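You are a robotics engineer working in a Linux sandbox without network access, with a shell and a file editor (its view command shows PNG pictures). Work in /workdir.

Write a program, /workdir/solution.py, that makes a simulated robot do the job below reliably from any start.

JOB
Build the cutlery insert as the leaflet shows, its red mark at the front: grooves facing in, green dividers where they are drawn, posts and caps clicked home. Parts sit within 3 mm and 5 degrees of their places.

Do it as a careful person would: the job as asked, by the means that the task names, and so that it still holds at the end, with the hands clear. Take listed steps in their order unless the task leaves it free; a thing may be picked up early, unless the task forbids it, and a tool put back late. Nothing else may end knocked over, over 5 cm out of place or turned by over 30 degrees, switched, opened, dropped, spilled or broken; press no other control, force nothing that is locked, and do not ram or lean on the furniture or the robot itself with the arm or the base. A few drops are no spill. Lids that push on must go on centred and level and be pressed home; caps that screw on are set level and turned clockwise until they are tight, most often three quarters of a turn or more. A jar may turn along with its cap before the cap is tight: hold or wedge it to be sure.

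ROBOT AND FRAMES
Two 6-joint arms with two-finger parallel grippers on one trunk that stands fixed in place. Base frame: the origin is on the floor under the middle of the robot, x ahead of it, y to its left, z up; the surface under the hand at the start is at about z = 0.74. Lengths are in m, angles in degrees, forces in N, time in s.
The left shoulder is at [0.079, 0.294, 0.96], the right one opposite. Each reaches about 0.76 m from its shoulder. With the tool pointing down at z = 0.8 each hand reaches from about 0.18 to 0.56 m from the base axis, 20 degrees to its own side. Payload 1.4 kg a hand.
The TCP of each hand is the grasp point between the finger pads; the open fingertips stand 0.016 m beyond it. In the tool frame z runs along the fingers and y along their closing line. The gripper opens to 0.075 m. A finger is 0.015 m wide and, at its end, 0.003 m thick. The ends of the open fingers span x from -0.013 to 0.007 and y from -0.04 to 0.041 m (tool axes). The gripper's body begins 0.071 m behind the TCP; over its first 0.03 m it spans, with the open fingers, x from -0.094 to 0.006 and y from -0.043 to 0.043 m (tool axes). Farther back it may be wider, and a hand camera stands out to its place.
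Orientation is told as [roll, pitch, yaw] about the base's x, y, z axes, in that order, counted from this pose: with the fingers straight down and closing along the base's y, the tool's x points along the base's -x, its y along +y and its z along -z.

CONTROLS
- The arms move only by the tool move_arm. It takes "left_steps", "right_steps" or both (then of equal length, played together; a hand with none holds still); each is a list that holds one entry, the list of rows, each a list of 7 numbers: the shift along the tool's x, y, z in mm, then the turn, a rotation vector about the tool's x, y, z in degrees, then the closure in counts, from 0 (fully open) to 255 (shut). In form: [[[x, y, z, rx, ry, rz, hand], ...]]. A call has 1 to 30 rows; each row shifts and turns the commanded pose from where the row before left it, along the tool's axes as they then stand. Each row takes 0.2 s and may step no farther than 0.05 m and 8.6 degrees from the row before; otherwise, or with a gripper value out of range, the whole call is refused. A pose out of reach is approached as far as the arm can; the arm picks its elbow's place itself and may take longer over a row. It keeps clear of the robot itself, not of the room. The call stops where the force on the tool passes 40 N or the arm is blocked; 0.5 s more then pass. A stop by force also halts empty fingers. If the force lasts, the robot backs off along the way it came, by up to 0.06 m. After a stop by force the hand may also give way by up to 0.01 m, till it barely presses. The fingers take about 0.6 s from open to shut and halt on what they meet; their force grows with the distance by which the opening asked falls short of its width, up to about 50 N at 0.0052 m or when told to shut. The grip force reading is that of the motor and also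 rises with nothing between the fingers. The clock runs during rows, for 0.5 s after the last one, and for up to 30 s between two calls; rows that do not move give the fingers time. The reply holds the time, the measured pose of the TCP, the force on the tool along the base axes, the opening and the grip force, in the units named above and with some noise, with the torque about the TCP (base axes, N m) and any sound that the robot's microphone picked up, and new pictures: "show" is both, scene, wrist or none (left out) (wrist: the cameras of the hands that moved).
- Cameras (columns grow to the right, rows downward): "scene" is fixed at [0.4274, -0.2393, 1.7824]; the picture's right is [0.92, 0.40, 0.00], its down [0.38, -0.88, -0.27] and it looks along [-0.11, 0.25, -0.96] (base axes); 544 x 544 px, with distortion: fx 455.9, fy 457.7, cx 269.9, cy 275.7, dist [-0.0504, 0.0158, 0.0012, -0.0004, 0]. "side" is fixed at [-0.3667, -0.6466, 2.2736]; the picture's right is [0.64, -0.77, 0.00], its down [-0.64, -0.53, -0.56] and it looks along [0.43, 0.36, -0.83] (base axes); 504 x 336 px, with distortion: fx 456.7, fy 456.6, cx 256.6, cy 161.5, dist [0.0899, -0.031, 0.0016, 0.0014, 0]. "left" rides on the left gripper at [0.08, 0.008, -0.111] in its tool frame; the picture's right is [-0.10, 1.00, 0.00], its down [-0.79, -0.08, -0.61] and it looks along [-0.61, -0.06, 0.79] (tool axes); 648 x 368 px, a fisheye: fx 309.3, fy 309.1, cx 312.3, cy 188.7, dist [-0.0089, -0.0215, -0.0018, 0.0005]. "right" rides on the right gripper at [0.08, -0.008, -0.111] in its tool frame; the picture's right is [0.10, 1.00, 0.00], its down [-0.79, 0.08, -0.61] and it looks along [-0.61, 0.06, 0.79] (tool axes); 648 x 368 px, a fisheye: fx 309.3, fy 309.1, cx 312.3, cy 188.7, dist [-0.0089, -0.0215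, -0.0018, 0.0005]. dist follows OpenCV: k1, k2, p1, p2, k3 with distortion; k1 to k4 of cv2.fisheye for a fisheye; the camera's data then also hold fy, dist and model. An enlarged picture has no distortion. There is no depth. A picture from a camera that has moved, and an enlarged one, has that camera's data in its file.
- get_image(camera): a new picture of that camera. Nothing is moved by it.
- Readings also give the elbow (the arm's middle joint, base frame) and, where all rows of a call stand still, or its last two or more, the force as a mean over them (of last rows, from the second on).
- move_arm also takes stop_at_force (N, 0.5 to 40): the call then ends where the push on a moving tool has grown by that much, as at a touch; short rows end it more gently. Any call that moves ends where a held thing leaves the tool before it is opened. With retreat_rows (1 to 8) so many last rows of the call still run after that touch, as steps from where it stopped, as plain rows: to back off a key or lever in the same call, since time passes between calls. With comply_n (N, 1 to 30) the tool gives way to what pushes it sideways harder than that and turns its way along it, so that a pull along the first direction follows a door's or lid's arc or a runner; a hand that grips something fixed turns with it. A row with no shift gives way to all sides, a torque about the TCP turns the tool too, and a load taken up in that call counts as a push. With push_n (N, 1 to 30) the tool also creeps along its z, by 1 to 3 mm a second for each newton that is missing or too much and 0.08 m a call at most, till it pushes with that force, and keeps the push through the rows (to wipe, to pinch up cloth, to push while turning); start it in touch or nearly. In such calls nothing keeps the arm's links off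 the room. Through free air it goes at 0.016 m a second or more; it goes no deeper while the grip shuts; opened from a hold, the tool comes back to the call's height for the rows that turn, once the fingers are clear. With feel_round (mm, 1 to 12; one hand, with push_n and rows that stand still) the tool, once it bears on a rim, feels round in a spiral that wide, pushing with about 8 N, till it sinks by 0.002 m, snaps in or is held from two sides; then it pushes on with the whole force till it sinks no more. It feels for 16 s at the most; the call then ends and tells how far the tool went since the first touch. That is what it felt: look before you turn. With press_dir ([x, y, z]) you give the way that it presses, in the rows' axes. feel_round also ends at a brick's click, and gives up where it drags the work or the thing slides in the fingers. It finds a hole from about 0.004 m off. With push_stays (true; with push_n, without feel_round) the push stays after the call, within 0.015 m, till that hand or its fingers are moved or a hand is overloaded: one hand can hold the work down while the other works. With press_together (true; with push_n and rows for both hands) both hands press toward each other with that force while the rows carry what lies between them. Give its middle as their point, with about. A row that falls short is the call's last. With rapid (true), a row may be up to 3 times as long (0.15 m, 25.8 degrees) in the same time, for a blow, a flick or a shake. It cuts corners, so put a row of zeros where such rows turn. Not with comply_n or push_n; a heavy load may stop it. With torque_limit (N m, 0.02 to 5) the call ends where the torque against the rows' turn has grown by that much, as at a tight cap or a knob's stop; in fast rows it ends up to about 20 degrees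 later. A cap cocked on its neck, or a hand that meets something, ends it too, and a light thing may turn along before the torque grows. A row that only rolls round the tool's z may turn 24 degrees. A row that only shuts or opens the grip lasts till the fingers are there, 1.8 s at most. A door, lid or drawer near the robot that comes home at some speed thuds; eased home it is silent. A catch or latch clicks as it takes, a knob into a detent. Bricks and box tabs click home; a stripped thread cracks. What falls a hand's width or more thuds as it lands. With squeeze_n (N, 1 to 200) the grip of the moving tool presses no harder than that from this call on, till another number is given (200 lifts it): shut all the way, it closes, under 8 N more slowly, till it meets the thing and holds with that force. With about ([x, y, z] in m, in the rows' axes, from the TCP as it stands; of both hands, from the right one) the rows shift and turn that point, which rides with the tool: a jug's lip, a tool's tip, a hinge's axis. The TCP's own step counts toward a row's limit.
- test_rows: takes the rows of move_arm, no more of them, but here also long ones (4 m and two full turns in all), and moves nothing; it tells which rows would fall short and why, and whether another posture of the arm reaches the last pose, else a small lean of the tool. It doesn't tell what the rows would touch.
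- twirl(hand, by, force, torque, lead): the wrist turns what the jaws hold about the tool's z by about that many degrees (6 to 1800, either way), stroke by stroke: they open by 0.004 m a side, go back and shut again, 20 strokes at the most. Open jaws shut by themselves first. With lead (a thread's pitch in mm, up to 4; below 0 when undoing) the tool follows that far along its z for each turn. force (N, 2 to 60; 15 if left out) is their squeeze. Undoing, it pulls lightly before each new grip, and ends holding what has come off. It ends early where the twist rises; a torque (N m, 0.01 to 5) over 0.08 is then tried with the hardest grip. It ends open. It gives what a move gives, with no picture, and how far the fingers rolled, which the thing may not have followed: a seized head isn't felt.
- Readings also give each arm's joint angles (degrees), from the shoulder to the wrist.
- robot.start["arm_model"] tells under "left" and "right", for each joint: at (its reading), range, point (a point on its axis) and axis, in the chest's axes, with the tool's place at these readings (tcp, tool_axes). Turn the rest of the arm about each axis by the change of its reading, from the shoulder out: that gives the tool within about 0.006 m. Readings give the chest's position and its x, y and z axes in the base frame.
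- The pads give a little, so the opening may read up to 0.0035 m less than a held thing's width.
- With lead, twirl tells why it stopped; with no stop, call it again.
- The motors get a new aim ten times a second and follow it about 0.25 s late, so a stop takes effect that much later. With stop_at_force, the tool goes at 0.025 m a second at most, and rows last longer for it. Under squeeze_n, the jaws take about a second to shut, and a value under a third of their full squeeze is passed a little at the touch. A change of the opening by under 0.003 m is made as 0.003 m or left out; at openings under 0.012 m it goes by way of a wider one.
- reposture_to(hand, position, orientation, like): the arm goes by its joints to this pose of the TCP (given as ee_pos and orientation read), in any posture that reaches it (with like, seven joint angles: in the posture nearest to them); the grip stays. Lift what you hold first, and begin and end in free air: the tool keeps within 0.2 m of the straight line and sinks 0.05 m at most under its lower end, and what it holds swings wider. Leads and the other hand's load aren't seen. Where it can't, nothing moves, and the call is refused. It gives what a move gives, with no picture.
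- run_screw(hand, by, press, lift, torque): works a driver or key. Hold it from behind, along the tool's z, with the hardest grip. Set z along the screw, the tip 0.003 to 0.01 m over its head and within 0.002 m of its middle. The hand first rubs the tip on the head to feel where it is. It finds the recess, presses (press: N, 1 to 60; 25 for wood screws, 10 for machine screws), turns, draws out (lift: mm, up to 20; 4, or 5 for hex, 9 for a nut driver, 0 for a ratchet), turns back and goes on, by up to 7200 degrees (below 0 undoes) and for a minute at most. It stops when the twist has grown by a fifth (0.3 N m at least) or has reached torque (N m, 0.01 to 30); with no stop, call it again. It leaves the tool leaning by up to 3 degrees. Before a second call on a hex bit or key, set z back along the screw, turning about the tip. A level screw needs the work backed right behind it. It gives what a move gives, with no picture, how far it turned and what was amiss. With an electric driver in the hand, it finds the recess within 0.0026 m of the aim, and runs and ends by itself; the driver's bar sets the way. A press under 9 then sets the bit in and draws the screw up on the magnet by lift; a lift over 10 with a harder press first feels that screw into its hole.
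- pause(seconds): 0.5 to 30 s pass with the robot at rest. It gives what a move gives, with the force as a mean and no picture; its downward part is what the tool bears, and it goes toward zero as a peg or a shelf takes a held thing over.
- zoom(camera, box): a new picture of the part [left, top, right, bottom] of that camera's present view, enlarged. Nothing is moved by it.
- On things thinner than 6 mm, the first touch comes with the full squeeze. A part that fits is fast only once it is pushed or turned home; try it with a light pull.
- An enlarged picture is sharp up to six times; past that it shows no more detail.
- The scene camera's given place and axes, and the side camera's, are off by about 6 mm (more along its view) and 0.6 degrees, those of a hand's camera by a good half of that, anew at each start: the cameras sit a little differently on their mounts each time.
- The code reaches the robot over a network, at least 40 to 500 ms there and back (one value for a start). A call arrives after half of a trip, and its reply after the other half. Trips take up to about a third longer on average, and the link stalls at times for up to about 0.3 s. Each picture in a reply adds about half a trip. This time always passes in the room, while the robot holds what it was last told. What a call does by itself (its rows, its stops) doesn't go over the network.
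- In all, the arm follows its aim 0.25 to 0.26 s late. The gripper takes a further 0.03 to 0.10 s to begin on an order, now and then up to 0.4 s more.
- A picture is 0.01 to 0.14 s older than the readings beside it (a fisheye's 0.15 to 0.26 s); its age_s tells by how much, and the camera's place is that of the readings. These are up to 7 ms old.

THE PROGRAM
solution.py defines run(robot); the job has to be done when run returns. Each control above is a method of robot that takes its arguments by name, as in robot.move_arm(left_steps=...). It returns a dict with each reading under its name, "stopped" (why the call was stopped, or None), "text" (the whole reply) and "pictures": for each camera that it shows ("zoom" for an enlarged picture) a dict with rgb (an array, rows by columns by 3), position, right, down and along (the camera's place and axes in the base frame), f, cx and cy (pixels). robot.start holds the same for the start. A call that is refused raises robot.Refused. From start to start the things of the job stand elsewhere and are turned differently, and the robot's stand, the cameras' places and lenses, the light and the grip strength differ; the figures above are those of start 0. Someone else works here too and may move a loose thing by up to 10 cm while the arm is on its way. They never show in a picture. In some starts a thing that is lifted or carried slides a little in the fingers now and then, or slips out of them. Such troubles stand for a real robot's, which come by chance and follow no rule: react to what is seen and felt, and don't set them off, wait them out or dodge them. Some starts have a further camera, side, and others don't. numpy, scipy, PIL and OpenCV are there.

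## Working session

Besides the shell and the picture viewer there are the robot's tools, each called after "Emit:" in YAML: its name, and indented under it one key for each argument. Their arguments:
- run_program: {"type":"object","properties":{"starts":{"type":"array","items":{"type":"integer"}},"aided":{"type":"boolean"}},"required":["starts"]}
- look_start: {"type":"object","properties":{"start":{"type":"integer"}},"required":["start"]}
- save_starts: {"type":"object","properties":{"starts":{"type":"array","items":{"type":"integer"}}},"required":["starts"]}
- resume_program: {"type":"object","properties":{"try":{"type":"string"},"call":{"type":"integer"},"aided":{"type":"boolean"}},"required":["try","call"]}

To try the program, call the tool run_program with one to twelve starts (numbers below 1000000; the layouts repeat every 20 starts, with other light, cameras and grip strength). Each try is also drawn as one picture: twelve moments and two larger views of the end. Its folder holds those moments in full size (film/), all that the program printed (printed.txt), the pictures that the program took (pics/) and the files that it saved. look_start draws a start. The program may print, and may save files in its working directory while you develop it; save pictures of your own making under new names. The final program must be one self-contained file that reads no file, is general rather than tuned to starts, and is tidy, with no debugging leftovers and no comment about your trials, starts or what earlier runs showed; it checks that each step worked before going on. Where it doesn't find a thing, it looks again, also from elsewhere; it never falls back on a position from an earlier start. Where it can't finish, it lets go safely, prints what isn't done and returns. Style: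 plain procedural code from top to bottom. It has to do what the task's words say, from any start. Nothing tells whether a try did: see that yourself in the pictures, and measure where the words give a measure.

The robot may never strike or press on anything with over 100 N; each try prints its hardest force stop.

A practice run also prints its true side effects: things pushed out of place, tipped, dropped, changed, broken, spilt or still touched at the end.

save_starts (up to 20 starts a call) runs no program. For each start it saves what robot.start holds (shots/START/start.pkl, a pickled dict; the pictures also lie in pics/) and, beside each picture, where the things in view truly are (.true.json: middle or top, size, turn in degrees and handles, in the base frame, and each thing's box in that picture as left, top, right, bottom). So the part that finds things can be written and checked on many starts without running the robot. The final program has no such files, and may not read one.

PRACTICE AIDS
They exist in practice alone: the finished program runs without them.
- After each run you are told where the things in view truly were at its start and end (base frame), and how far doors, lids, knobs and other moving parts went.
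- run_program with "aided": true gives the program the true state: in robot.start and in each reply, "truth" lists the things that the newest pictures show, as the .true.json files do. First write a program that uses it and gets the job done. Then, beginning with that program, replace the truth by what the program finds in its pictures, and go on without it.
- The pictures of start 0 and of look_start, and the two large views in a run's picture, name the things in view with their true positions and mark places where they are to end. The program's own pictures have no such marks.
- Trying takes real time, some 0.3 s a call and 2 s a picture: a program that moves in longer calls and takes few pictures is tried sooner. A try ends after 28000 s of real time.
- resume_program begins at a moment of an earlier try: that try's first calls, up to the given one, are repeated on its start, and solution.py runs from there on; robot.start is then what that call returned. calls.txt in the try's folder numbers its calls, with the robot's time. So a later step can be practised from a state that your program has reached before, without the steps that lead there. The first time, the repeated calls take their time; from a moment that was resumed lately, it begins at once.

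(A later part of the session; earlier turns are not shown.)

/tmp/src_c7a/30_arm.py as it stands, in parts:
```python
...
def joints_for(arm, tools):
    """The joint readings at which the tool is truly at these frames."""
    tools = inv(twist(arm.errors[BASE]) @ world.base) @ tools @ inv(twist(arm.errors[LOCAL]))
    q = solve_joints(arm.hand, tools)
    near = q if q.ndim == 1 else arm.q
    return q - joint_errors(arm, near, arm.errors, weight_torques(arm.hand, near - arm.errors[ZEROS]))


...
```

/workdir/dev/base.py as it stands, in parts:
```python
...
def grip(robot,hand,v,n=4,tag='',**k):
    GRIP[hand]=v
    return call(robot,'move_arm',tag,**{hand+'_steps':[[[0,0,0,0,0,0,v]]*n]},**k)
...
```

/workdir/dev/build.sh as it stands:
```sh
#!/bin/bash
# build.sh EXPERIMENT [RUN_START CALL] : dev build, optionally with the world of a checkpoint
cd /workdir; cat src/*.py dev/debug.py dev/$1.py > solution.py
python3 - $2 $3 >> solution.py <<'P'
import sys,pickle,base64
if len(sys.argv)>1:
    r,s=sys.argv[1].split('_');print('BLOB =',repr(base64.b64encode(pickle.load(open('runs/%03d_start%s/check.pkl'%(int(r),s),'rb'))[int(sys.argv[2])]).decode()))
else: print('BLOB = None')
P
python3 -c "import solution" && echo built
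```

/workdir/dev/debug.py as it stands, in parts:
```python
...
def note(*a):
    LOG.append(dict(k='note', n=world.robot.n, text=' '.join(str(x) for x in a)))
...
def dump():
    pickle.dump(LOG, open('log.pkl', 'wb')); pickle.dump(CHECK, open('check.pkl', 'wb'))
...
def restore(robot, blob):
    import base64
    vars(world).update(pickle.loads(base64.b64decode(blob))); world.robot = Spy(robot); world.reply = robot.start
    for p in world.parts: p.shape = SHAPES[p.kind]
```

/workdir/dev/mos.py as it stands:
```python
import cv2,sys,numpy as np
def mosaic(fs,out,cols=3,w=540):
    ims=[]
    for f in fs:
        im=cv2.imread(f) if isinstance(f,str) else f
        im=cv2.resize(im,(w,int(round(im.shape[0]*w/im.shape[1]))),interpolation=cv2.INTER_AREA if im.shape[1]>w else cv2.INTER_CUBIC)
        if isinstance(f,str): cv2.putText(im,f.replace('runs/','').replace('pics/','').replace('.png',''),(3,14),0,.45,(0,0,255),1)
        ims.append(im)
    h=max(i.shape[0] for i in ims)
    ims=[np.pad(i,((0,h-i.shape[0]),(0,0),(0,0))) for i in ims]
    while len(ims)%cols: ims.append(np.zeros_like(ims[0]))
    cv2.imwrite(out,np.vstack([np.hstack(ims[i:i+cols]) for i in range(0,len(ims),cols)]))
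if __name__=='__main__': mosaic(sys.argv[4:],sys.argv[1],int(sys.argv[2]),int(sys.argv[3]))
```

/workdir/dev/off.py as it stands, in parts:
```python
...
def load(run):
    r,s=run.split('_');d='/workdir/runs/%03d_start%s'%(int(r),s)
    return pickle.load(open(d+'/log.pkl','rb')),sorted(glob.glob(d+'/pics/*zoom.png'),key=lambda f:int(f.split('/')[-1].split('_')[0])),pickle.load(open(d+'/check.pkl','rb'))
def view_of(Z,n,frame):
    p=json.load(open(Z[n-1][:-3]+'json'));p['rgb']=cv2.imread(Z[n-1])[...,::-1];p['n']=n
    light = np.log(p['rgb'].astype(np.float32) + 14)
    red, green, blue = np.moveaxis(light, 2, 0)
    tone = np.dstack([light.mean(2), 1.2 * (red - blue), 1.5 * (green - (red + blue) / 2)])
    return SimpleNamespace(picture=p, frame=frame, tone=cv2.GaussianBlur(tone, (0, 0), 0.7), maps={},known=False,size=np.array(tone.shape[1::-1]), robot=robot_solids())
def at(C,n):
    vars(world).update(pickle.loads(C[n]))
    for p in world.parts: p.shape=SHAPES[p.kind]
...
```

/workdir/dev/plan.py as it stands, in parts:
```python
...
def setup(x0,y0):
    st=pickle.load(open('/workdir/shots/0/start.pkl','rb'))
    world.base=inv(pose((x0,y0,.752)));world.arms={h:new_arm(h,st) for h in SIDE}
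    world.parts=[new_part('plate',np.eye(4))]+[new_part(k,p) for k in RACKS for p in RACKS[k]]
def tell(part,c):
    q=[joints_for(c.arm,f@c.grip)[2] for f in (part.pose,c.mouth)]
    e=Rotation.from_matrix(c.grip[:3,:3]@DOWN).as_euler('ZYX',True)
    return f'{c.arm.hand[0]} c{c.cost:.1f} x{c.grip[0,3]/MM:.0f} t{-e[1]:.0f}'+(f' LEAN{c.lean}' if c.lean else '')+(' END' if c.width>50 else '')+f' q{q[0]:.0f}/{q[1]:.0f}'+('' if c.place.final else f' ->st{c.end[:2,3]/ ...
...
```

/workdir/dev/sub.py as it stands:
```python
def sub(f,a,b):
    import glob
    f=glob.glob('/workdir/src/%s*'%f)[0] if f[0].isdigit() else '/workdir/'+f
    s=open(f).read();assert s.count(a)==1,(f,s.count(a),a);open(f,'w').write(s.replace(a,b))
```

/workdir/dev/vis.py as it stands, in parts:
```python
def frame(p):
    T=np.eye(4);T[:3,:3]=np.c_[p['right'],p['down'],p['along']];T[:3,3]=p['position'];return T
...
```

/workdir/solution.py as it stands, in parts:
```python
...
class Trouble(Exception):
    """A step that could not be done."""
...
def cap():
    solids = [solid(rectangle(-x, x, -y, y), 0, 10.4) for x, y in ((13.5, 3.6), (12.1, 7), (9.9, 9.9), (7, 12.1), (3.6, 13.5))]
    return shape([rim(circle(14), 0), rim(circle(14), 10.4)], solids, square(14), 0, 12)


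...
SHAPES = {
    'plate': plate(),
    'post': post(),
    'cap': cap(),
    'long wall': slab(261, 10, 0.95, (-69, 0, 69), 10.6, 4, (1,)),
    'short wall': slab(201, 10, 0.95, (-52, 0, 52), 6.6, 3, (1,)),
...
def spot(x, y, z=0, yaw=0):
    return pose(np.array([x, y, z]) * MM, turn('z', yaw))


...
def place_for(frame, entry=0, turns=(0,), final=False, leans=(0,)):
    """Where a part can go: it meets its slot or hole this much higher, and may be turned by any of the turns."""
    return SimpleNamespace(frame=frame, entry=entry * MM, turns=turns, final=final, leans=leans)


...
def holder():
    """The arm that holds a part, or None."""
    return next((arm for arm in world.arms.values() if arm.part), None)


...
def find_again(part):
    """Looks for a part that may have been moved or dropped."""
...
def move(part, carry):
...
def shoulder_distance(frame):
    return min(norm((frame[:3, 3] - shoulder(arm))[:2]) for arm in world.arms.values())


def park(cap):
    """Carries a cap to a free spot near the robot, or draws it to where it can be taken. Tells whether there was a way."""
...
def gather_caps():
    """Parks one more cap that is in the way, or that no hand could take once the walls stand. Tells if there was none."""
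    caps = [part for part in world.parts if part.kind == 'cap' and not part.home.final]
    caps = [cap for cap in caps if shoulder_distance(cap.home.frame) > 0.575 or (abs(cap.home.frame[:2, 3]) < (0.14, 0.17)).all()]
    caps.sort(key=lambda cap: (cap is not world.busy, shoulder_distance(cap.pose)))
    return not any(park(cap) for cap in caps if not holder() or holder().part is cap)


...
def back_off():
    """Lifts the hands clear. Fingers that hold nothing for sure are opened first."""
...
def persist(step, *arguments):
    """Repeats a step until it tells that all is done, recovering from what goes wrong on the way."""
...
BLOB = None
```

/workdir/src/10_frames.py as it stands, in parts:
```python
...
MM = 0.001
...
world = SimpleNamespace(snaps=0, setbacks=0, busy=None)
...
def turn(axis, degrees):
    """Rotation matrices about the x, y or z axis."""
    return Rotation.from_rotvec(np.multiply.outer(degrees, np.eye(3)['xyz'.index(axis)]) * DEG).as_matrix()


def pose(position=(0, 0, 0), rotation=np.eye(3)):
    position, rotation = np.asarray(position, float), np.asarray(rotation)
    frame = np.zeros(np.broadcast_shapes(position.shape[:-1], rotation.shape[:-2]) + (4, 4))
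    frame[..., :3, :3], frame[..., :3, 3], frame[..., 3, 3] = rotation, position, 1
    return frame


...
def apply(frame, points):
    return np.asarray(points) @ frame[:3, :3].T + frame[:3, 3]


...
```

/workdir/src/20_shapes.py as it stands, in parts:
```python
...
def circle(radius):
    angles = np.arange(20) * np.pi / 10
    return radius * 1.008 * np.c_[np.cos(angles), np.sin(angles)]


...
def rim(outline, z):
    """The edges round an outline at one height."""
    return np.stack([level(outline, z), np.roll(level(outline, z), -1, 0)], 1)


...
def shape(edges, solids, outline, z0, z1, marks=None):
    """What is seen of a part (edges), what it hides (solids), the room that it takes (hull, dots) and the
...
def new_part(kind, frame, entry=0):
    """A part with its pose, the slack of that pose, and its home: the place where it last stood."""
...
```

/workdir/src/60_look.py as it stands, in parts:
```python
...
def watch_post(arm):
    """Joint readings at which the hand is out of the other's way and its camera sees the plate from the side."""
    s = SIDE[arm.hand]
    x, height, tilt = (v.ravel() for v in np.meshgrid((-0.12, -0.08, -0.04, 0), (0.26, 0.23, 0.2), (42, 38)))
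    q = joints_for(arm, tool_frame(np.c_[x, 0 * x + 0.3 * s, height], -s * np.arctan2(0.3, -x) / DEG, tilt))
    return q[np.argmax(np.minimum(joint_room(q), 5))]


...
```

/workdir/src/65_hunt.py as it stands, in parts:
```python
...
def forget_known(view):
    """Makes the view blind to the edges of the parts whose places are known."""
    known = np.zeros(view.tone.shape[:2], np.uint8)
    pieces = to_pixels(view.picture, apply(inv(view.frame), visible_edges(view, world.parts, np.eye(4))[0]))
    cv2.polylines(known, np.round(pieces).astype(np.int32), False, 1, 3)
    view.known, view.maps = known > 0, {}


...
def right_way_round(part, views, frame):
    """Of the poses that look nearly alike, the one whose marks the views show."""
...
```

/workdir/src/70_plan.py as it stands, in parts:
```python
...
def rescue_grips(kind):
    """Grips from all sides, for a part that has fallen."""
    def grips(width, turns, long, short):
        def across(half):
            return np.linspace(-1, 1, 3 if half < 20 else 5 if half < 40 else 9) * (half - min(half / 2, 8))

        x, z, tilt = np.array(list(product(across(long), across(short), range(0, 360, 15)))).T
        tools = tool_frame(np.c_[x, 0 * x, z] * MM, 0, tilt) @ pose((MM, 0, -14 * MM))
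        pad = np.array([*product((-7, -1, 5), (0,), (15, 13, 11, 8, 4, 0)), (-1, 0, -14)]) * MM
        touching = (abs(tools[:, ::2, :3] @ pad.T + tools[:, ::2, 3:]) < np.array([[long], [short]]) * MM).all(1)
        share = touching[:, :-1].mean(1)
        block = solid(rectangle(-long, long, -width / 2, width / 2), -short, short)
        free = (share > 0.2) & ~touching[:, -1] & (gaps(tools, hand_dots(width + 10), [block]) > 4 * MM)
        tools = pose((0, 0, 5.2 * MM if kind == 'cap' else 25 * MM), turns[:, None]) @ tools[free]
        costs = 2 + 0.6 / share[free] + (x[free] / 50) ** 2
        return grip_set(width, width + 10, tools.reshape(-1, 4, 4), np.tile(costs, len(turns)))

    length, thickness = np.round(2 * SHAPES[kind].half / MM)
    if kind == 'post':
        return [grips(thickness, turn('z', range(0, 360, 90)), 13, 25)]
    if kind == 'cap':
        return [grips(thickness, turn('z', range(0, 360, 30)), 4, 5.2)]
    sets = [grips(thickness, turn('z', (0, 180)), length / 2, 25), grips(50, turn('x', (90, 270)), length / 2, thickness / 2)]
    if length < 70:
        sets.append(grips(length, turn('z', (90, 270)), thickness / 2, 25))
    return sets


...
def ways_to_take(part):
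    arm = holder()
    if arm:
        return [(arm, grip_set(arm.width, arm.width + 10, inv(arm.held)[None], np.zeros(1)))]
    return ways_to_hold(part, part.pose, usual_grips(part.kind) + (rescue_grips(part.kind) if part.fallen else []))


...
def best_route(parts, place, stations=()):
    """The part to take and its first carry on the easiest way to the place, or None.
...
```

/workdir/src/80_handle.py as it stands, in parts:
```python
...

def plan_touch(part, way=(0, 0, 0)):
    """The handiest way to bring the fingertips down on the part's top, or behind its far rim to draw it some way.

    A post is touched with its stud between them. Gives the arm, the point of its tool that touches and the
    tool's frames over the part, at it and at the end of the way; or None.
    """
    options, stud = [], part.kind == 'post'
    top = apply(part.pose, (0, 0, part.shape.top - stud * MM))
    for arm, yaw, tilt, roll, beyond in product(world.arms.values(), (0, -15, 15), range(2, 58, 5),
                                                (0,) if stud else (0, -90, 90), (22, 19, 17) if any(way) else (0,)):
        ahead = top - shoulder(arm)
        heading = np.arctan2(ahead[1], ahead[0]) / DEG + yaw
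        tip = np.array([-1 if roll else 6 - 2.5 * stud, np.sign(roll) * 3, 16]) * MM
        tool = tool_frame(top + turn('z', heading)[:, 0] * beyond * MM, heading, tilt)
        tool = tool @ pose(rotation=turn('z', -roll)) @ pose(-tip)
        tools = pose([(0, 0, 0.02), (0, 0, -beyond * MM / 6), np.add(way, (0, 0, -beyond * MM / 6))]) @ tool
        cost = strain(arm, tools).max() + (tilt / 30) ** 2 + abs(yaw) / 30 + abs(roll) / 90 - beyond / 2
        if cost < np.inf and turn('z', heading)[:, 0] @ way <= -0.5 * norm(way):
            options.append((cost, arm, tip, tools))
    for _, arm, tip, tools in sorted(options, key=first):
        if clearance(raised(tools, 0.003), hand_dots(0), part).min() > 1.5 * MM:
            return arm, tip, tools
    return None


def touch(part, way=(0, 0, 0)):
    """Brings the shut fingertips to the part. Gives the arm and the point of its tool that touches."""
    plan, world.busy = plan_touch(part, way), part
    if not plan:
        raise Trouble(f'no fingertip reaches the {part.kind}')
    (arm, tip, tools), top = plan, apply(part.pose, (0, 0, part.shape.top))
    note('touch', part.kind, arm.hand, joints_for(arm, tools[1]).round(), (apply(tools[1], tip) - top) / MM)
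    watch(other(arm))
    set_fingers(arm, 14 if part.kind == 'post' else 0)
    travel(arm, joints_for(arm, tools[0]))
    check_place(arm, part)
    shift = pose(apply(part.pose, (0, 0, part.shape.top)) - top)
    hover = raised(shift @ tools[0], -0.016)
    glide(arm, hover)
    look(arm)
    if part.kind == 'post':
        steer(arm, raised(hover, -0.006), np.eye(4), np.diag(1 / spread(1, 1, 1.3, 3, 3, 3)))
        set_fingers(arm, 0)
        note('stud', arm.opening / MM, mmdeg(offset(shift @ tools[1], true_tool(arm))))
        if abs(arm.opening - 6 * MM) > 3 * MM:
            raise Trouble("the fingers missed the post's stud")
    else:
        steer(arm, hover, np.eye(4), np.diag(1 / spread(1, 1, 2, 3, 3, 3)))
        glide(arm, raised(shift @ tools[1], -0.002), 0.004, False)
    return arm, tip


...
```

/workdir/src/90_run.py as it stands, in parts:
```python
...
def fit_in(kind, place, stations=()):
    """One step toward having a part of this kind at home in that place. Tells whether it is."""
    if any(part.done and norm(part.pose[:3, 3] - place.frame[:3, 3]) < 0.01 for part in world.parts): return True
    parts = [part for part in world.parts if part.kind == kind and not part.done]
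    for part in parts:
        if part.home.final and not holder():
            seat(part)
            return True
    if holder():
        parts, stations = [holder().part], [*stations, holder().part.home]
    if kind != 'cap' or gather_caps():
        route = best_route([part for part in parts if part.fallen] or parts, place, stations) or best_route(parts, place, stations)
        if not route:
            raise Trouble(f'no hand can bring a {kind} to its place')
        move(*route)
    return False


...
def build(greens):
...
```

```bash
cd /workdir/dev && cat > t9.py <<'E'
from off import *
import sys
# marks check on the located drops
for run in sys.argv[1].split(','):
    L,Z,C=load(run);R=pickle.load(open(f'/tmp/poses_{run}.pkl','rb'));out={}
    for e in L:
        if e['k']!='drop': continue
        at(C,e['check']);part=world.busy;world.parts=[p for p in world.parts if p is not part]
        views=[]
        for n,f,r in e['views']:
            v=view_of(Z,n,f);v.robot=r;views.append(v);forget_known(v)
        fr=R.get((run,e['check']))
        if fr is None: continue
        f2=right_way_round(part,views,fr);out[e['check']]=(part.kind,f2,part.home.frame)
        print(run,e['check'],part.kind,apply(f2,part.shape.middle)/MM,'up',f2[2,:3],'y',f2[:3,1])
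    pickle.dump(out,open(f'/workdir/dev/fallen_{run}.pkl','wb'))
E
python3 t9.py 24_0,25_1,25_2,25_3,25_8
```

```text
marks cap [0.3  0.29]
24_0 47 cap [147.55  31.39   5.95] up [ 0.01 -0.    1.  ] y [ 0.7  -0.71 -0.  ]
marks post [0.61 0.49]
24_0 74 post [-24.22 154.52  22.8 ] up [-1.   -0.    0.01] y [ 0.63  0.78 -0.  ]
24_0 98 green divider [-109.85 -230.45   24.44] up [-0.  0.  1.] y [-1.   -0.01  0.  ]
marks long wall [0.66 0.05]
24_0 123 long wall [ 13.61 362.1   24.54] up [0. 0. 1.] y [0. 1. 0.]
marks cap [0.3  0.14]
24_0 151 cap [ 135.55 -193.75    5.98] up [ 0.02 -0.01  1.  ] y [-0.7  -0.71 -0.01]
24_0 176 pale divider [  -9.77 -337.07   25.14] up [ 0.   -0.86  0.52] y [-0.   -0.52 -0.86]
marks cap [0.3 0.3]
25_1 46 cap [ 159.64 -107.59    6.98] up [ 0.01 -0.02  1.  ] y [ 0.71 -0.71 -0.02]
marks post [0.57 0.46]
25_1 68 post [-61.57 211.45  35.72] up [-0.73 -0.    0.68] y [-1.    0.02 -0.  ]
25_1 93 green divider [-131.51 -222.08   24.63] up [ 0. -0.  1.] y [-1.   -0.01 -0.  ]
marks long wall [0.3  0.05]
25_1 118 long wall [ -2.95 337.99  28.23] up [-0.02 -0.88  0.47] y [-0.02  0.47 -0.88]
marks cap [0.3  0.05]
25_1 144 cap [163.53  24.86   6.26] up [ 0. -0.  1.] y [-0.02 -1.   -0.  ]
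25_1 169 pale divider [ -36.92 -301.28   24.85] up [ 0. -0.  1.] y [ 0.04  1.   -0.  ]
marks cap [0.3 0.3]
25_2 45 cap [147.04 139.79   6.15] up [-0.01  0.    1.  ] y [ 0.71 -0.71  0.  ]
25_2 67 post [ -0.51 193.51  42.97] up [ 0. -0.  1.] y [ 0.01 -1.   -0.  ]
25_2 90 green divider [ -68.81 -216.57   14.49] up [-0.   -1.    0.04] y [ 0.04  0.   -1.  ]
marks long wall [0.67 0.06]
25_2 116 long wall [ 14.23 329.6   37.06] up [ 0. -0.  1.] y [ 0.  1. -0.]
marks cap [0.3  0.05]
25_2 143 cap [ 155.04 -168.18    5.67] up [0.01 0.01 1.  ] y [ 0.01 -1.    0.01]
25_2 165 pale divider [  -2.7  -294.52   22.  ] up [-0.01 -0.85  0.52] y [ 0.01 -0.52 -0.85]
marks cap [0.3  0.12]
25_3 46 cap [140.76 -72.98   6.01] up [0.02 0.   1.  ] y [ 0.71 -0.7   0.  ]
25_3 69 post [  8.37 203.47  42.63] up [ 0. -0.  1.] y [ 0.01 -1.   -0.  ]
25_3 92 green divider [ -46.34 -203.27   23.76] up [-0.01  0.01  1.  ] y [-1.   -0.02  0.01]
marks long wall [0.62 0.07]
25_3 114 long wall [ -4.14 351.57  36.12] up [-0.  0.  1.] y [-0.  1.  0.]
marks cap [0.3  0.19]
25_3 137 cap [144.39 154.85   9.57] up [ 0.2  -0.24  0.95] y [ 0.72 -0.65 -0.24]
25_3 160 pale divider [ -21.08 -415.51   -6.87] up [0.   1.   0.02] y [-0.    0.02  1.  ]
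25_8 48 post [ 68.84 189.9   43.17] up [0. 0. 1.] y [-0.02  1.    0.  ]
25_8 73 green divider [  49.71 -214.13   20.38] up [-0.   -0.95  0.31] y [-0.31 -0.   -0.95]
marks long wall [0.66 0.09]
25_8 96 long wall [ 20.2  361.75  24.62] up [0.   0.01 1.  ] y [0.   1.   0.01]
25_8 123 pale divider [ -18.11 -370.78   36.63] up [-0. -0.  1.] y [-0.01  1.   -0.  ]
```

```bash
cd /workdir && python3 - <<'E'
import sys;sys.path.insert(0,'dev')
from sub import sub
sub('20','rim(circle(5.5), 0)','rim(circle(5.5)[::2], 0)')
sub('65','100)[1] or 0.3','100)[1] or 0.38')
sub('65','''    return options[int(scores[1] > scores[0] + 0.1)]''','''    return options[np.argmax(scores)]''')
E
cd dev; python3 t9.py 24_0,25_1,25_2,25_3,25_8 | grep -A1 "marks cap" | cut -c1-70 | paste - - | cut -c1-120
```

```text
marks cap [0.38 0.1 ]	24_0 47 cap [147.55  31.39   5.95] up [ 0.01 -0.    1.  ] y [ 0.7  -0.
--	marks cap [0.38 0.13]
24_0 151 cap [ 135.55 -193.75    5.98] up [ 0.02 -0.01  1.  ] y [-0.7 	--
marks cap [0.38 0.7 ]	25_1 46 cap [ 159.61 -107.58    5.39] up [-0.01 -0.02 -1.  ] y [ 0.71 
--	marks cap [0.38 0.09]
25_1 144 cap [163.53  24.86   6.26] up [ 0. -0.  1.] y [-0.02 -1.   -0	--
marks cap [0.38 0.2 ]	25_2 45 cap [147.04 139.79   6.15] up [-0.01  0.    1.  ] y [ 0.71 -0.
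--	marks cap [0.38 0.1 ]
25_2 143 cap [ 155.04 -168.18    5.67] up [0.01 0.01 1.  ] y [ 0.01 -1	--
marks cap [0.38 0.06]	25_3 46 cap [140.76 -72.98   6.01] up [0.02 0.   1.  ] y [ 0.71 -0.7  
--	marks cap [0.38 0.09]
25_3 137 cap [144.39 154.85   9.57] up [ 0.2  -0.24  0.95] y [ 0.72 -0	
```

```bash
cd /workdir/dev && cat > t10.py <<'E'
from plan import *
import plan,sys
np.set_printoptions(precision=0,suppress=True)
def case(x0,y0,kind,frame,home,label):
    setup(x0,y0)
    for a in world.arms.values(): a.q=watch_post(a)
    def fit(k,place,stations=()):
        if k!=kind or any(p.done and p.kind==kind for p in world.parts):
            ps=[p for p in world.parts if p.kind==k and not p.done]
            if ps: ps[0].pose=place.frame;ps[0].done=True
            return
        if k=='cap': part=new_part('cap',frame);world.parts.append(part)
        else: part=min([p for p in world.parts if p.kind==k],key=lambda p:norm(p.pose[:3,3]-home[:3,3]))
        part.pose=frame;part.fallen=True;t=time.time()
        w=ways_to_take(part);r=best_route([part],place,stations)
        s=f'{label} {x0} {kind[:5]} up{frame[2,:3]*10} ways {[(a.hand[0],int(c.width),len(c.grips)) for a,c in w]} '
        if r:
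            c=r[1];s+=tell(part,c) if not c.giver else f'HANDOVER {c.giver.arm.hand[0]} w{c.giver.width:.0f} c{c.giver.cost:.1f} at{c.giver.grip[:3,3]/MM} q{joints_for(c.giver.arm,c.meeting@c.giver.grip)} -> c{c.cost:.1f} q{joints_for(c.arm,c.meeting@c.grip)} final {c.place.final}'
        else: s+='FAIL'
        print(s,f'{time.time()-t:.0f}s');raise StopIteration
    plan.fit_in=fit
    try: build(((52, 103.5), (52, -34.5), (0, 34.5), (-52, 103.5), (-52, -103.5)))
    except StopIteration: pass
if __name__=='__main__':
  X={'24_0':(.39,0),'25_1':(.44,0),'25_2':(.44,.05),'25_3':(.44,0),'25_8':(.54,.05)}
  for run in X:
    for n,(kind,f,home) in pickle.load(open(f'fallen_{run}.pkl','rb')).items():
        if (f[2,2]<.99 or kind!='cap') and (len(sys.argv)<2 or f[2,2]<.99): case(*X[run],kind,f,home,f'{run}/{n}')
E
python3 t10.py 2>&1 | cut -c1-230
```

```text
24_0/74 0.39 post up[-10.  -0.   0.] ways [('l', 26, 66)] HANDOVER l w26 c2.6 at[-9.  0.  6.] q[ 64.  12. 148. -56. 112. -61.] -> c0.4 q[ 14.  25. 113.  52.  29. 108.] final True 3s
24_0/98 0.39 green up[-0.  0. 10.] ways [('r', 6, 63), ('r', 64, 5), ('r', 6, 133), ('r', 64, 25)] r c1.3 x-6 t35 q145/60 0s
24_0/123 0.39 long  up[ 0.  0. 10.] ways [('l', 10, 102), ('l', 10, 90)] l c3.6 x67 t-10 q54/68 0s
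24_0/176 0.39 pale  up[ 0. -9.  5.] ways [] FAIL 0s
25_1/46 0.44 cap up[ -0.  -0. -10.] ways [('r', 28, 1)] FAIL 0s
25_1/68 0.44 post up[-7. -0.  7.] ways [('l', 26, 22)] l c3.8 x-19 t60 q115/54 0s
25_1/93 0.44 green up[ 0. -0. 10.] ways [('r', 6, 63), ('r', 64, 5), ('r', 6, 134), ('r', 64, 30)] r c3.9 x-11 t45 q138/54 0s
25_1/118 0.44 long  up[-0. -9.  5.] ways [('l', 10, 2)] l c10.0 x-124 t-0 q94/97 ->st[-45. -35.]-45 10s
25_1/169 0.44 pale  up[ 0. -0. 10.] ways [('r', 10, 13)] r c5.1 x66 t30 q118/80 ->st[  0. -69.]0 0s
25_2/67 0.44 post up[ 0. -0. 10.] ways [('l', 26, 12), ('l', 26, 162)] l c2.6 x6 t60 q154/71 0s
25_2/90 0.44 green up[ -0. -10.   0.] ways [('r', 64, 15)] HANDOVER r w64 c3.2 at[ -0. -12.   7.] q[ 37.  18.  96.  53.  58. -97.] -> c0.0 q[ 59.  -4. 150. -24. 103. -98.] final True 2s
25_2/116 0.44 long  up[ 0. -0. 10.] ways [('l', 10, 97), ('l', 10, 87)] l c7.3 x11 t-10 LEAN8 q55/62 9s
25_2/165 0.44 pale  up[-0. -9.  5.] ways [] FAIL 0s
25_3/69 0.44 post up[ 0. -0. 10.] ways [('l', 26, 17), ('l', 26, 154)] l c4.0 x13 t60 q151/51 0s
25_3/92 0.44 green up[-0.  0. 10.] ways [('r', 64, 8), ('r', 6, 27), ('r', 64, 25)] r c1.5 x0 t10 END q111/82 ->st[-52. -34.]90 0s
25_3/114 0.44 long  up[-0.  0. 10.] ways [('l', 10, 102), ('l', 10, 90)] l c10.6 x33 t-10 LEAN8 q55/56 11s
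25_3/137 0.44 cap up[ 2. -2.  9.] ways [('l', 28, 3), ('l', 28, 3)] l c5.3 x8 t45 q58/47 0s
25_3/160 0.44 pale  up[ 0. 10.  0.] ways [('r', 50, 42)] HANDOVER r w50 c3.1 at[24. 12. 25.] q[  48.    7.  116.   24.   62. -104.] -> c0.1 q[ 18.  21. 102.  44.  43.  23.] final True 2s
25_8/48 0.54 post up[ 0.  0. 10.] ways [('l', 26, 6), ('l', 26, 18)] l c0.6 x-5 t30 q71/65 ->st[-108. -138.]0 0s
25_8/73 0.54 green up[ -0. -10.   3.] ways [('r', 64, 21)] HANDOVER r w64 c8.6 at[ -0. -12.  50.] q[ 21.  10. 113.  43.  54.  81.] -> c8.4 q[  56.   13.  102.   39.   90. -104.] final True 5s
25_8/96 0.54 long  up[ 0.  0. 10.] ways [('l', 10, 63), ('l', 10, 69)] l c0.1 x-16 t15 q66/65 ->st[-65.  35.]75 5s
25_8/123 0.54 pale  up[-0. -0. 10.] ways [('r', 10, 64), ('r', 10, 91)] r c2.8 x-13 t60 q137/61 0s
```

```bash
cd /workdir && python3 - <<'E'
import sys;sys.path.insert(0,'dev')
from sub import sub
sub('70',"turn('z', range(0, 360, 30)), 4, 5.2)","turn('z', range(0, 360, 30)), 7, 5.2)")
sub('80','''    top = apply(part.pose, (0, 0, part.shape.top - stud * MM))
''','''    top = top_of(part) - (0, 0, stud * MM)
''')
sub('80','''def plan_touch(''','''def top_of(part):
    """The middle of a part's upper side, whichever that is."""
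    return apply(part.pose, (0, 0, part.shape.top * (part.pose[2, 2] > 0)))


def plan_touch(''')
sub('80','''plan, apply(part.pose, (0, 0, part.shape.top))''','''plan, top_of(part)''')
sub('80','''shift = pose(apply(part.pose, (0, 0, part.shape.top)) - top)''','''shift = pose(top_of(part) - top)''')
sub('90','''        if not route:
            raise''','''        if not route:
            world.busy = parts[0]
            raise''')
E
cd dev; cat > /tmp/t.py <<'E'
import sys;sys.path.insert(0,'/workdir/dev')
from t10 import *
import plan
ha,mp=plan.hands_apart,plan.meeting_place
S=[0,0,[]]
def h(*a):
    r=ha(*a);S[0]+=1;S[1]+=r;return r
def m(*a):
    r=mp(*a);S[2].append(round(float(r[0]),1));return r
plan.hands_apart,plan.meeting_place=h,m
kind,f,home=pickle.load(open('fallen_25_1.pkl','rb'))[46]
case(.44,0,kind,f,home,'x');print(S);S[:]=0,0,[]
case(.44,0,kind,pose((-.33,0,-.012))@f,home,'x');print(S)
E
python3 /tmp/t.py
```

```text
x 0.44 cap up[ -0.  -0. -10.] ways [('r', 28, 1)] FAIL 0s
[0, 0, []]
x 0.44 cap up[ -0.  -0. -10.] ways [('l', 28, 15), ('r', 28, 22)] HANDOVER l w28 c3.2 at[ 4. -7. -6.] q[ 23.  47.  87.  29.  17. 105.] -> c0.2 q[ 17.  12. 143. -39.  58.  96.] final True 3s
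[94, np.int64(40), [2.1, 2.3, 1.5, 2.3, 1.7, 1.8, 2.7, 2.7, 1.9, 1.5, 1.8, 3.2, 2.7, 1.8, 1.9, 2.1, 1.7, 3.2, 1.8, 2.7, 2.3, 3.2, 1.9, 2.7, 1.5, 1.8, 2.7, 1.8, 1.7, 2.1, 3.2, 2.7, 1.7, 2.7, 1.5, 1.8, 1.8, 2.1, 1.9, 2.3]]
```

```bash
cd /workdir && python3 - <<'E'
import sys;sys.path.insert(0,'dev')
from sub import sub
sub('85','''    caps = [cap for cap in caps if shoulder_distance(cap.home.frame) > 0.575 or (abs(cap.home.frame[:2, 3]) < (0.14, 0.17)).all()]
''','''    caps = [cap for cap in caps if shoulder_distance(cap.home.frame) > 0.575 or cap.home.frame[2, 2] < 0.9
            or (abs(cap.home.frame[:2, 3]) < (0.14, 0.17)).all()]
''')
sub('85','''one more cap that is in the way, or that no hand could take once the walls stand. Tells if there was none.''','''one more cap that is in the way, has tipped, or is too far to take over the walls. Tells if there was none.''')
sub('dev/debug.py','''    for p in world.parts: p.shape = SHAPES[p.kind]''','''    for p in world.parts: p.shape = SHAPES[p.kind]; p.fallen = getattr(p, 'fallen', False)''')
E
cat > dev/x9.py <<'E'
def bring(part):
    if not part.fallen and not holder(): return True
    if part.kind == 'cap':
        if not park(part): raise Trouble('no way for cap')
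        return False
    place = {'post': place_for(spot(-108, 138, 10), 9, (0, 90, 180, 270), True), 'green divider': place_for(spot(-85, -90, 10, 0), 0, (0, 180))}.get(
        part.kind, place_for(spot(0, 60 if 'wall' in part.kind else -30, 10, 0), 0, (0, 180)))
    route = best_route([part], place)
    if not route: raise Trouble('no way')
    move(*route)
def run(robot):
    try:
        restore(robot, BLOB)
        world.parts = [p for p in world.parts if p is not world.busy]
        parts = [new_part(k, np.array(h), 9 if k == 'post' else 13 * (k != 'cap')) for k, r, f, h in DROPS]
        for p, d in zip(parts, DROPS): p.pose = np.array(d[2])
        world.parts += parts
        for p, d in zip(parts, DROPS):
            if p.kind == 'cap' and p.pose[2, 2] > .99: continue
            try:
                p.pose = np.array(d[1]); find_again(p); note('! fallen', p.fallen)
                persist(bring, p)
                note('! DONE', p.kind)
            except Trouble as t:
                note('TROUBLE', t); back_off()
                if holder(): break
    finally:
        dump()
E
cat > dev/b9.sh <<'E'
#!/bin/bash
# b9.sh RUN_START : build the rescue test from the last drop checkpoint
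cd /workdir; n=$(python3 -c "import pickle;print(max(pickle.load(open('dev/fallen_$1.pkl','rb'))))")
dev/build.sh x9 $1 $n
python3 - $1 >> solution.py <<'P'
import sys,pickle
r,s=sys.argv[1].split('_');F=pickle.load(open(f'dev/fallen_{sys.argv[1]}.pkl','rb'));L=pickle.load(open('runs/%03d_start%s/log.pkl'%(int(r),s),'rb'))
print('DROPS =',[(e['kind'],e['pose'].tolist(),F[e['check']][1].tolist(),F[e['check']][2].tolist()) for e in L if e['k']=='drop'])
P
echo call $n
E
chmod +x dev/b9.sh; dev/b9.sh 25_3
```

```text
built
call 160
```

Emit:
resume_program:
  try: "025_start3"
  call: 160

```text
start 3: the program ran to its end; ended at 887 s after 233 calls; force stops 0; side effects: none; picture: runs/026_start3/film.png
truly, at the start (base frame, m): long dark wall middle [0.47, 0.362, 0.777], turned 0.0 degrees; short dark wall middle [0.44, 0.28, 0.777], turned 0.0 degrees; long dark wall middle [0.47, 0.321, 0.777], turned 0.0 degrees; short dark wall middle [0.44, 0.239, 0.777], turned 0.0 degrees; pale long divider middle [0.44, -0.28, 0.777], turned 0.0 degrees; pale long divider middle [0.44, -0.321, 0.777], turned 0.0 degrees; pale long divider middle [0.44, -0.362, 0.777], turned 0.0 degrees; green cross divider middle [0.33, -0.212, 0.777], turned -90.0 degrees; green cross divider middle [0.375, -0.212, 0.777], turned -90.0 degrees; green cross divider middle [0.42, -0.212, 0.777], turned -90.0 degrees; green cross divider middle [0.465, -0.212, 0.777], turned -90.0 degrees; green cross divider middle [0.51, -0.212, 0.777], turned -90.0 degrees; slotted corner post middle [0.335, 0.192, 0.786], turned -90.0 degrees; black post cap middle [0.62, 0.166, 0.758], turned 162.0 degrees; slotted corner post middle [0.397, 0.192, 0.786], turned -90.0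 degrees; black post cap middle [0.61, 0.035, 0.758], turned -90.0 degrees
truly, at the end (base frame, m): long dark wall middle [0.44, 0.062, 0.787], turned 0.0 degrees; short dark wall middle [0.44, 0.28, 0.777], turned 0.0 degrees; long dark wall middle [0.47, 0.321, 0.777], turned 0.0 degrees; short dark wall middle [0.44, 0.239, 0.777], turned 0.0 degrees; pale long divider middle [0.44, -0.28, 0.777], turned 0.0 degrees; pale long divider middle [0.44, -0.321, 0.777], turned 0.0 degrees; pale long divider middle [0.439, -0.029, 0.787], turned 0.0 degrees; green cross divider middle [0.33, -0.212, 0.777], turned -90.0 degrees; green cross divider middle [0.375, -0.212, 0.777], turned -90.0 degrees; green cross divider middle [0.355, -0.088, 0.787], turned 0.0 degrees; green cross divider middle [0.465, -0.212, 0.777], turned -90.0 degrees; green cross divider middle [0.51, -0.212, 0.777], turned -90.0 degrees; slotted corner post middle [0.335, 0.192, 0.786], turned -90.0 degrees; black post cap middle [0.262, -0.111, 0.746], turned 27.0 degrees; slotted corner post middle [0.397, 0.192, 0.786], turned -90.0 degrees; black post cap middle [0.61, 0.035, 0.758], turned -90.0 degrees
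```

```bash
cd /workdir && python3 dev/show.py 26_3 -k note,call | grep -E '!|TROUBLE|carry|gripped|put|stopped|heard|travel|marks|close-up' | cut -c1-200 | head -50
```

```text
n7 ! found post 3 0.64 [  8. 204.  43.] [ 0. -0.  1.]
n7 ! fallen True
n7 carry post left 0.0 lean 0 w 26.0 grip [ 0.    3.01 35.56] [-90. -10.   0.] to [-108.  138.]
n20 gripped 25.2 [-0.15  0.58  0.01 -0.91  0.51  0.04]
n23 travel left lacking 1
n38 move_arm None ['heard: snap']
n42 put post [ 0.19 -0.01  0.35 -0.02 -0.18 -0.2 ]
n42 ! DONE post
n50 ! found green divider 3 0.7 [ -46. -204.   24.] [-0.02  0.01  1.  ]
n50 ! fallen True
n50 carry green divider right 1.5 lean 0 w 64.0 grip [ 0.    3.71 51.5 ] [-90. -10.   0.] to [-85. -90.]
n59 gripped 63.0 [ 0.77 -0.56  0.08  0.24 -0.   -0.29]
n74 put green divider [-0.35  1.82  0.01  0.3  -0.01 -0.11]
n74 ! DONE green divider
n83 marks long wall [0.66 0.1 ]
n83 ! found long wall 3 0.58 [ -4. 352.  36.] [-0.    0.01  1.  ]
n83 ! fallen True
n83 carry long wall left 0.0 lean 0 w 10.0 grip [-3.36  0.   45.53] [  0. -10.   0.] to [ 0. 60.]
n92 gripped 9.5 [ 3.82 -0.77  0.88  0.99  1.07 -0.49]
n105 put long wall [ 0.06  1.27  0.11 -0.03 -0.03 -0.13]
n105 ! DONE long wall
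n112 marks cap [0.38 0.03]
n112 ! found cap 3 0.79 [144. 155.  10.] [-0.31  0.01  0.95]
n112 ! fallen True
n112 carry cap left 1.8 lean 0 w 28.0 grip [-8.19  2.19 19.26] [-15. -40.   0.] to [-178. -110.]
n122 gripped 26.2 [ 0.06 -0.44 -0.84  0.27  0.14  0.01]
n136 put cap [ 0.23 -0.92  0.25 -0.15  0.09 -0.  ]
n136 ! DONE cap
n145 ! found pale divider 3 0.75 [ -21. -417.   -7.] [ 0.01 -1.    0.05]
n145 ! fallen True
n145 carry pale divider left 1.0 lean 0 w 10.0 grip [28.81  0.   44.41] [  0. -25.   0.] to [  0. -30.]
n165 gripped 0.0 [ 8.25  1.55 -6.4   0.34  1.98 -0.3 ]
n167 ! trouble the fingers missed the pale divider
n177 ! found pale divider 3 0.73 [ -30. -418.   -6.] [-0.01 -1.    0.04]
n177 carry pale divider left 0.5 lean 0 w 10.0 grip [-38.     0.    45.21] [  0. -15.   0.] to [  0. -30.]
n197 gripped 49.3 [ 6.4  -0.9  -1.75 -0.14  1.46  0.13]
n201 ! handover 50 [ 24. -12.  25.   0. 127. 127.] [-120.  -19.  167.  -44.   38.    7.]
n209 close-up 80
n216 gripped 9.5 [ 0.92  0.54 -0.47 -0.01  0.65 -0.29]
n233 put pale divider [-0.58  0.75  0.01  0.06 -0.04 -0.13]
n233 ! DONE pale divider
```

```bash
cd /workdir && python3 dev/show.py 26_3 145 200 -k note,fit,steer,call | cut -c1-170 | grep -v "^n1[67][0-9] \[.*pale" | head -70
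```

```text
n145 [419] kit 0.59 [-0.11  0.1   0.31  0.02 -0.02 -0.11] sd [0.73 0.73 0.52 0.11 0.1  0.09] [(61, 530)]
n145 [420] pale divider 0.74 [ 0.09 -0.44 -2.13  3.09 -0.04 -0.44] sd [0.08 0.21 0.06 0.49 0.05 0.16] [(58, 158), (59, 130), (61, 152)]
n145 [421] pale divider 0.75 [-0.02  0.08 -0.03 -0.32 -0.    0.01] sd [0.08 0.21 0.06 0.49 0.05 0.16] [(58, 158), (59, 130), (61, 152)]
n145 [422] pale divider 0.73 [  0.07   7.34  -5.33 -19.55  -0.11  -0.41] sd [0.08 0.21 0.1  0.49 0.07 0.15] [(58, 158), (59, 130), (61, 152)]
n145 [423] pale divider 0.75 [-0.01  0.04 -0.02 -0.06 -0.01  0.  ] sd [0.08 0.21 0.06 0.49 0.05 0.16] [(58, 158), (59, 130), (61, 152)]
n145 [424] pale divider 0.74 [ 0.21 -0.47 -2.12  3.13 -3.03 -0.35] sd [0.08 0.21 0.06 0.5  0.05 0.17] [(58, 158), (59, 130), (61, 152)]
n145 [425] pale divider 0.75 [-0.01  0.07  0.04 -0.04  0.02 -0.  ] sd [0.08 0.21 0.06 0.49 0.05 0.16] [(58, 158), (59, 130), (61, 152)]
n145 [426] pale divider 0.55 [-3.3  -0.7   0.13  3.97  0.21 -2.03] sd [0.08 0.24 0.06 0.49 0.06 0.21] [(58, 158), (59, 136), (61, 166)]
n145 [427] pale divider 0.54 [-0.05  0.06 -0.08 -0.54 -0.    0.06] sd [0.09 0.24 0.06 0.5  0.06 0.2 ] [(58, 158), (59, 136), (61, 166)]
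n145 [428] pale divider 0.67 [  0.27   6.32  -9.99 -23.27   2.95  -0.8 ] sd [0.08 0.19 0.11 0.46 0.08 0.15] [(58, 139), (59, 133), (61, 146)]
n145 [429] pale divider 0.72 [ 0.   -0.04  0.07 -0.08 -0.03 -0.01] sd [0.08 0.21 0.06 0.5  0.05 0.16] [(58, 139), (59, 133), (61, 146)]
n145 [430] pale divider 0.52 [ -3.31   7.94  -3.16 -18.82  -0.14  -2.06] sd [0.08 0.23 0.11 0.49 0.09 0.19] [(58, 158), (59, 136), (61, 166)]
n145 [431] pale divider 0.55 [-0.03  0.12  0.02  0.08 -0.03  0.05] sd [0.09 0.24 0.06 0.49 0.06 0.2 ] [(58, 158), (59, 136), (61, 166)]
n145 [432] pale divider 0.56 [ -2.39   9.55  -3.03 -18.51   0.17   0.5 ] sd [0.13 0.27 0.13 0.55 0.1  0.22] [(58, 154), (59, 115), (61, 133)]
n145 [433] pale divider 0.59 [ 0.05 -0.07 -0.14 -1.03  0.08 -0.33] sd [0.13 0.28 0.08 0.58 0.08 0.23] [(58, 154), (59, 115), (61, 133)]
n145 [434] pale divider 0.53 [-3.33 -0.71 -0.17  3.36 -2.73 -1.89] sd [0.08 0.24 0.06 0.5  0.06 0.2 ] [(58, 158), (59, 136), (61, 166)]
n145 [435] pale divider 0.54 [ 0.01 -0.02  0.05  0.14 -0.04 -0.05] sd [0.09 0.24 0.06 0.5  0.06 0.2 ] [(58, 158), (59, 136), (61, 166)]
n145 [436] pale divider 0.74 [ 0.09 -0.44 -2.13  3.09 -0.04 -0.44] sd [0.08 0.21 0.06 0.49 0.05 0.16] [(58, 158), (59, 130), (61, 152)]
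n145 [437] pale divider 0.75 [-0.02  0.08 -0.03 -0.32 -0.    0.01] sd [0.08 0.21 0.06 0.49 0.05 0.16] [(58, 158), (59, 130), (61, 152)]
n145 [438] pale divider 0.71 [ 0.28  0.41 -1.8  -0.55  3.   -0.13] sd [0.08 0.21 0.06 0.48 0.05 0.16] [(58, 139), (59, 133), (61, 146)]
n145 [439] pale divider 0.72 [-0.03 -0.08  0.05 -0.02 -0.05 -0.02] sd [0.08 0.21 0.06 0.49 0.05 0.16] [(58, 139), (59, 133), (61, 146)]
n145 [440] pale divider 0.74 [ 0.21 -0.47 -2.12  3.13 -3.03 -0.35] sd [0.08 0.21 0.06 0.5  0.05 0.17] [(58, 158), (59, 130), (61, 152)]
n145 [441] pale divider 0.75 [-0.01  0.07  0.04 -0.04  0.02 -0.  ] sd [0.08 0.21 0.06 0.49 0.05 0.16] [(58, 158), (59, 130), (61, 152)]
n145 [442] pale divider 0.57 [2.41 1.14 1.08 2.99 0.01 0.58] sd [0.13 0.28 0.08 0.6  0.08 0.24] [(58, 154), (59, 115), (61, 133)]
n145 [443] pale divider 0.59 [ 0.2  -0.36 -0.09  0.04  0.1  -0.31] sd [0.13 0.28 0.09 0.58 0.08 0.24] [(58, 154), (59, 115), (61, 133)]
n145 [444] pale divider 0.71 [ -0.42  11.02   3.93 -19.21  -0.1   -0.43] sd [0.08 0.2  0.11 0.49 0.07 0.16] [(58, 158), (59, 130), (61, 152)]
n145 [445] pale divider 0.75 [-0.03  0.15 -0.01 -0.51 -0.02  0.02] sd [0.08 0.21 0.06 0.49 0.05 0.16] [(58, 158), (59, 130), (61, 152)]
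n145 [446] pale divider 0.57 [-2.86  0.27 -4.49 -0.05  2.73 -0.3 ] sd [0.13 0.27 0.08 0.6  0.08 0.23] [(58, 134), (59, 121), (61, 126)]
n145 [447] pale divider 0.57 [-0.    0.01  0.03 -0.12  0.06 -0.01] sd [0.13 0.27 0.08 0.58 0.08 0.22] [(58, 134), (59, 121), (61, 126)]
n145 [448] pale divider 0.54 [ 1.61 -0.41  0.25  2.88  0.35 -1.95] sd [0.08 0.24 0.06 0.5  0.06 0.21] [(58, 158), (59, 136), (61, 166)]
n145 [449] pale divider 0.54 [ 0.03 -0.09  0.13  0.69 -0.06 -0.07] sd [0.09 0.24 0.06 0.49 0.06 0.2 ] [(58, 158), (59, 136), (61, 166)]
n145 [450] pale divider 0.72 [ -0.84  11.06   3.88 -19.35  -3.05   0.23] sd [0.08 0.2  0.11 0.5  0.07 0.16] [(58, 158), (59, 130), (61, 152)]
n145 [451] pale divider 0.75 [-0.04  0.19  0.19  1.06  0.03  0.05] sd [0.08 0.21 0.05 0.47 0.05 0.17] [(58, 158), (59, 130), (61, 153)]
n145 [452] pale divider 0.74 [ 0.09 -0.44 -2.13  3.09 -0.04 -0.44] sd [0.08 0.21 0.06 0.49 0.05 0.16] [(58, 158), (59, 130), (61, 152)]
n145 [453] pale divider 0.75 [-0.02  0.08 -0.03 -0.32 -0.    0.01] sd [0.08 0.21 0.06 0.49 0.05 0.16] [(58, 158), (59, 130), (61, 152)]
n145 [454] pale divider 0.74 [ 0.21 -0.47 -2.12  3.13 -3.03 -0.35] sd [0.08 0.21 0.06 0.5  0.05 0.17] [(58, 158), (59, 130), (61, 152)]
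n145 [455] pale divider 0.75 [-0.01  0.07  0.04 -0.04  0.02 -0.  ] sd [0.08 0.21 0.06 0.49 0.05 0.16] [(58, 158), (59, 130), (61, 152)]
n145 [456] pale divider 0.57 [2.41 1.14 1.08 2.99 0.01 0.58] sd [0.13 0.28 0.08 0.6  0.08 0.24] [(58, 154), (59, 115), (61, 133)]
n145 [457] pale divider 0.59 [ 0.2  -0.36 -0.09  0.04  0.1  -0.31] sd [0.13 0.28 0.09 0.58 0.08 0.24] [(58, 154), (59, 115), (61, 133)]
n145 [458] pale divider 0.71 [ 0.28  0.41 -1.8  -0.55  3.   -0.13] sd [0.08 0.21 0.06 0.48 0.05 0.16] [(58, 139), (59, 133), (61, 146)]
n145 [459] pale divider 0.72 [-0.03 -0.08  0.05 -0.02 -0.05 -0.02] sd [0.08 0.21 0.06 0.49 0.05 0.16] [(58, 139), (59, 133), (61, 146)]
n145 [460] pale divider 0.54 [ 1.61 -0.41  0.25  2.88  0.35 -1.95] sd [0.08 0.24 0.06 0.5  0.06 0.21] [(58, 158), (59, 136), (61, 166)]
n145 [461] pale divider 0.54 [ 0.03 -0.09  0.13  0.69 -0.06 -0.07] sd [0.09 0.24 0.06 0.49 0.06 0.2 ] [(58, 158), (59, 136), (61, 166)]
n145 [462] pale divider 0.54 [-3.45 -9.02 -2.16 25.83 -1.21  1.15] sd [0.08 0.22 0.14 0.55 0.1  0.19] [(58, 162), (59, 142), (61, 161)]
n145 [463] pale divider 0.56 [-0.04 -0.18 -0.19  0.7  -0.09 -0.  ] sd [0.09 0.24 0.06 0.54 0.06 0.2 ] [(58, 162), (59, 142), (61, 161)]
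n145 [464] pale divider 0.51 [  2.11   6.98  -7.77 -22.62   2.69  -0.89] sd [0.13 0.24 0.16 0.58 0.12 0.21] [(58, 134), (59, 121), (61, 126)]
n145 [465] pale divider 0.57 [ 0.04  0.06  0.02 -0.13  0.04  0.05] sd [0.13 0.27 0.08 0.58 0.08 0.23] [(58, 134), (59, 121), (61, 126)]
n145 [466] pale divider 0.57 [-2.86  0.27 -4.49 -0.05  2.73 -0.3 ] sd [0.13 0.27 0.08 0.6  0.08 0.23] [(58, 134), (59, 121), (61, 126)]
n145 [467] pale divider 0.57 [-0.    0.01  0.03 -0.12  0.06 -0.01] sd [0.13 0.27 0.08 0.58 0.08 0.22] [(58, 134), (59, 121), (61, 126)]
n145 [0.75, 0.75, 0.75, 0.54, 0.72, 0.55, 0.59, 0.54, 0.75, 0.72, 0.75, 0.59, 0.75, 0.57, 0.54, 0.75, 0.75, 0.75, 0.59, 0.72, 0.54, 0.56, 0.57, 0.57]
n145 ! found pale divider 3 0.75 [ -21. -417.   -7.] [ 0.01 -1.    0.05]
n145 ! fallen True
n145 checkpoint 145 calls+zooms
n145 carry pale divider left 1.0 lean 0 w 10.0 grip [28.81  0.   44.41] [  0. -25.   0.] to [  0. -30.]
n147 [474] kit 0.68 [-0.16  0.38  0.13  0.03  0.01 -0.03] sd [0.49 0.43 0.27 0.04 0.04 0.06] [(62, 1189)]
n150 [477] kit 0.67 [ 0.15 -0.19 -0.64  0.07  0.01  0.01] sd [0.74 0.72 0.48 0.18 0.2  0.15] [(63, 332)]
n150 [478] pale divider 0.72 [ 0.26 -1.71 -0.17 -2.52  0.03  0.18] sd [0.04 0.26 0.04 0.52 0.04 0.15] [(63, 228)]
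n152 [480] kit 0.65 [-0.29 -0.46  0.47 -0.07 -0.01  0.01] sd [0.66 0.68 0.58 0.18 0.2  0.15] [(64, 306)]
n152 {'e': array([-4.31, -0.93, -9.08,  0.17,  0.37, -0.13]), 'lead': array([0.43, 1.74, 1.01, 1.43, 0.94, 0.81])}
n153 {'e': array([-4.04, -0.57, -9.02,  0.16,  0.32, -0.26]), 'lead': array([0.43, 2.21, 1.17, 1.43, 1.17, 0.78])}
n154 {'e': array([-4.05, -0.6 , -8.69,  0.17,  0.33, -0.25]), 'lead': array([0.43, 2.67, 1.31, 1.43, 1.4 , 0.78])}
n155 {'e': array([-3.95, -0.51, -8.69,  0.17,  0.31, -0.25]), 'lead': array([0.43, 2.92, 1.46, 1.43, 1.64, 0.78])}
n156 {'e': array([-3.72, -0.45, -8.79,  0.17,  0.3 , -0.25]), 'lead': array([0.43, 2.92, 1.58, 1.43, 1.78, 0.78])}
n157 {'e': array([-3.72, -0.45, -8.79,  0.17,  0.3 , -0.25]), 'lead': array([0.43, 2.92, 1.63, 1.43, 1.78, 0.78])}
n158 {'e': array([-3.82, -0.54, -8.73,  0.17,  0.31, -0.24]), 'lead': array([0.43, 2.92, 1.63, 1.43, 1.78, 0.78])}
n159 {'e': array([-3.32, -0.81, -8.67,  0.17,  0.21, -0.22]), 'lead': array([0.43, 2.92, 1.63, 1.43, 1.78, 0.78])}
n160 {'e': array([-3.39, -0.89, -8.74,  0.17,  0.22, -0.22]), 'lead': array([0.43, 2.92, 1.63, 1.43, 1.78, 0.78])}
n161 {'e': array([-3.4 , -0.81, -8.75,  0.17,  0.21, -0.22]), 'lead': array([0.43, 2.92, 1.63, 1.43, 1.78, 0.78])}
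n162 {'e': array([-3.4 , -0.88, -8.74,  0.17,  0.21, -0.22]), 'lead': array([0.43, 2.92, 1.63, 1.43, 1.78, 0.78])}
n163 {'e': array([-3.4 , -0.88, -8.74,  0.17,  0.21, -0.22]), 'lead': array([0.43, 2.92, 1.63, 1.43, 1.78, 0.78])}
```

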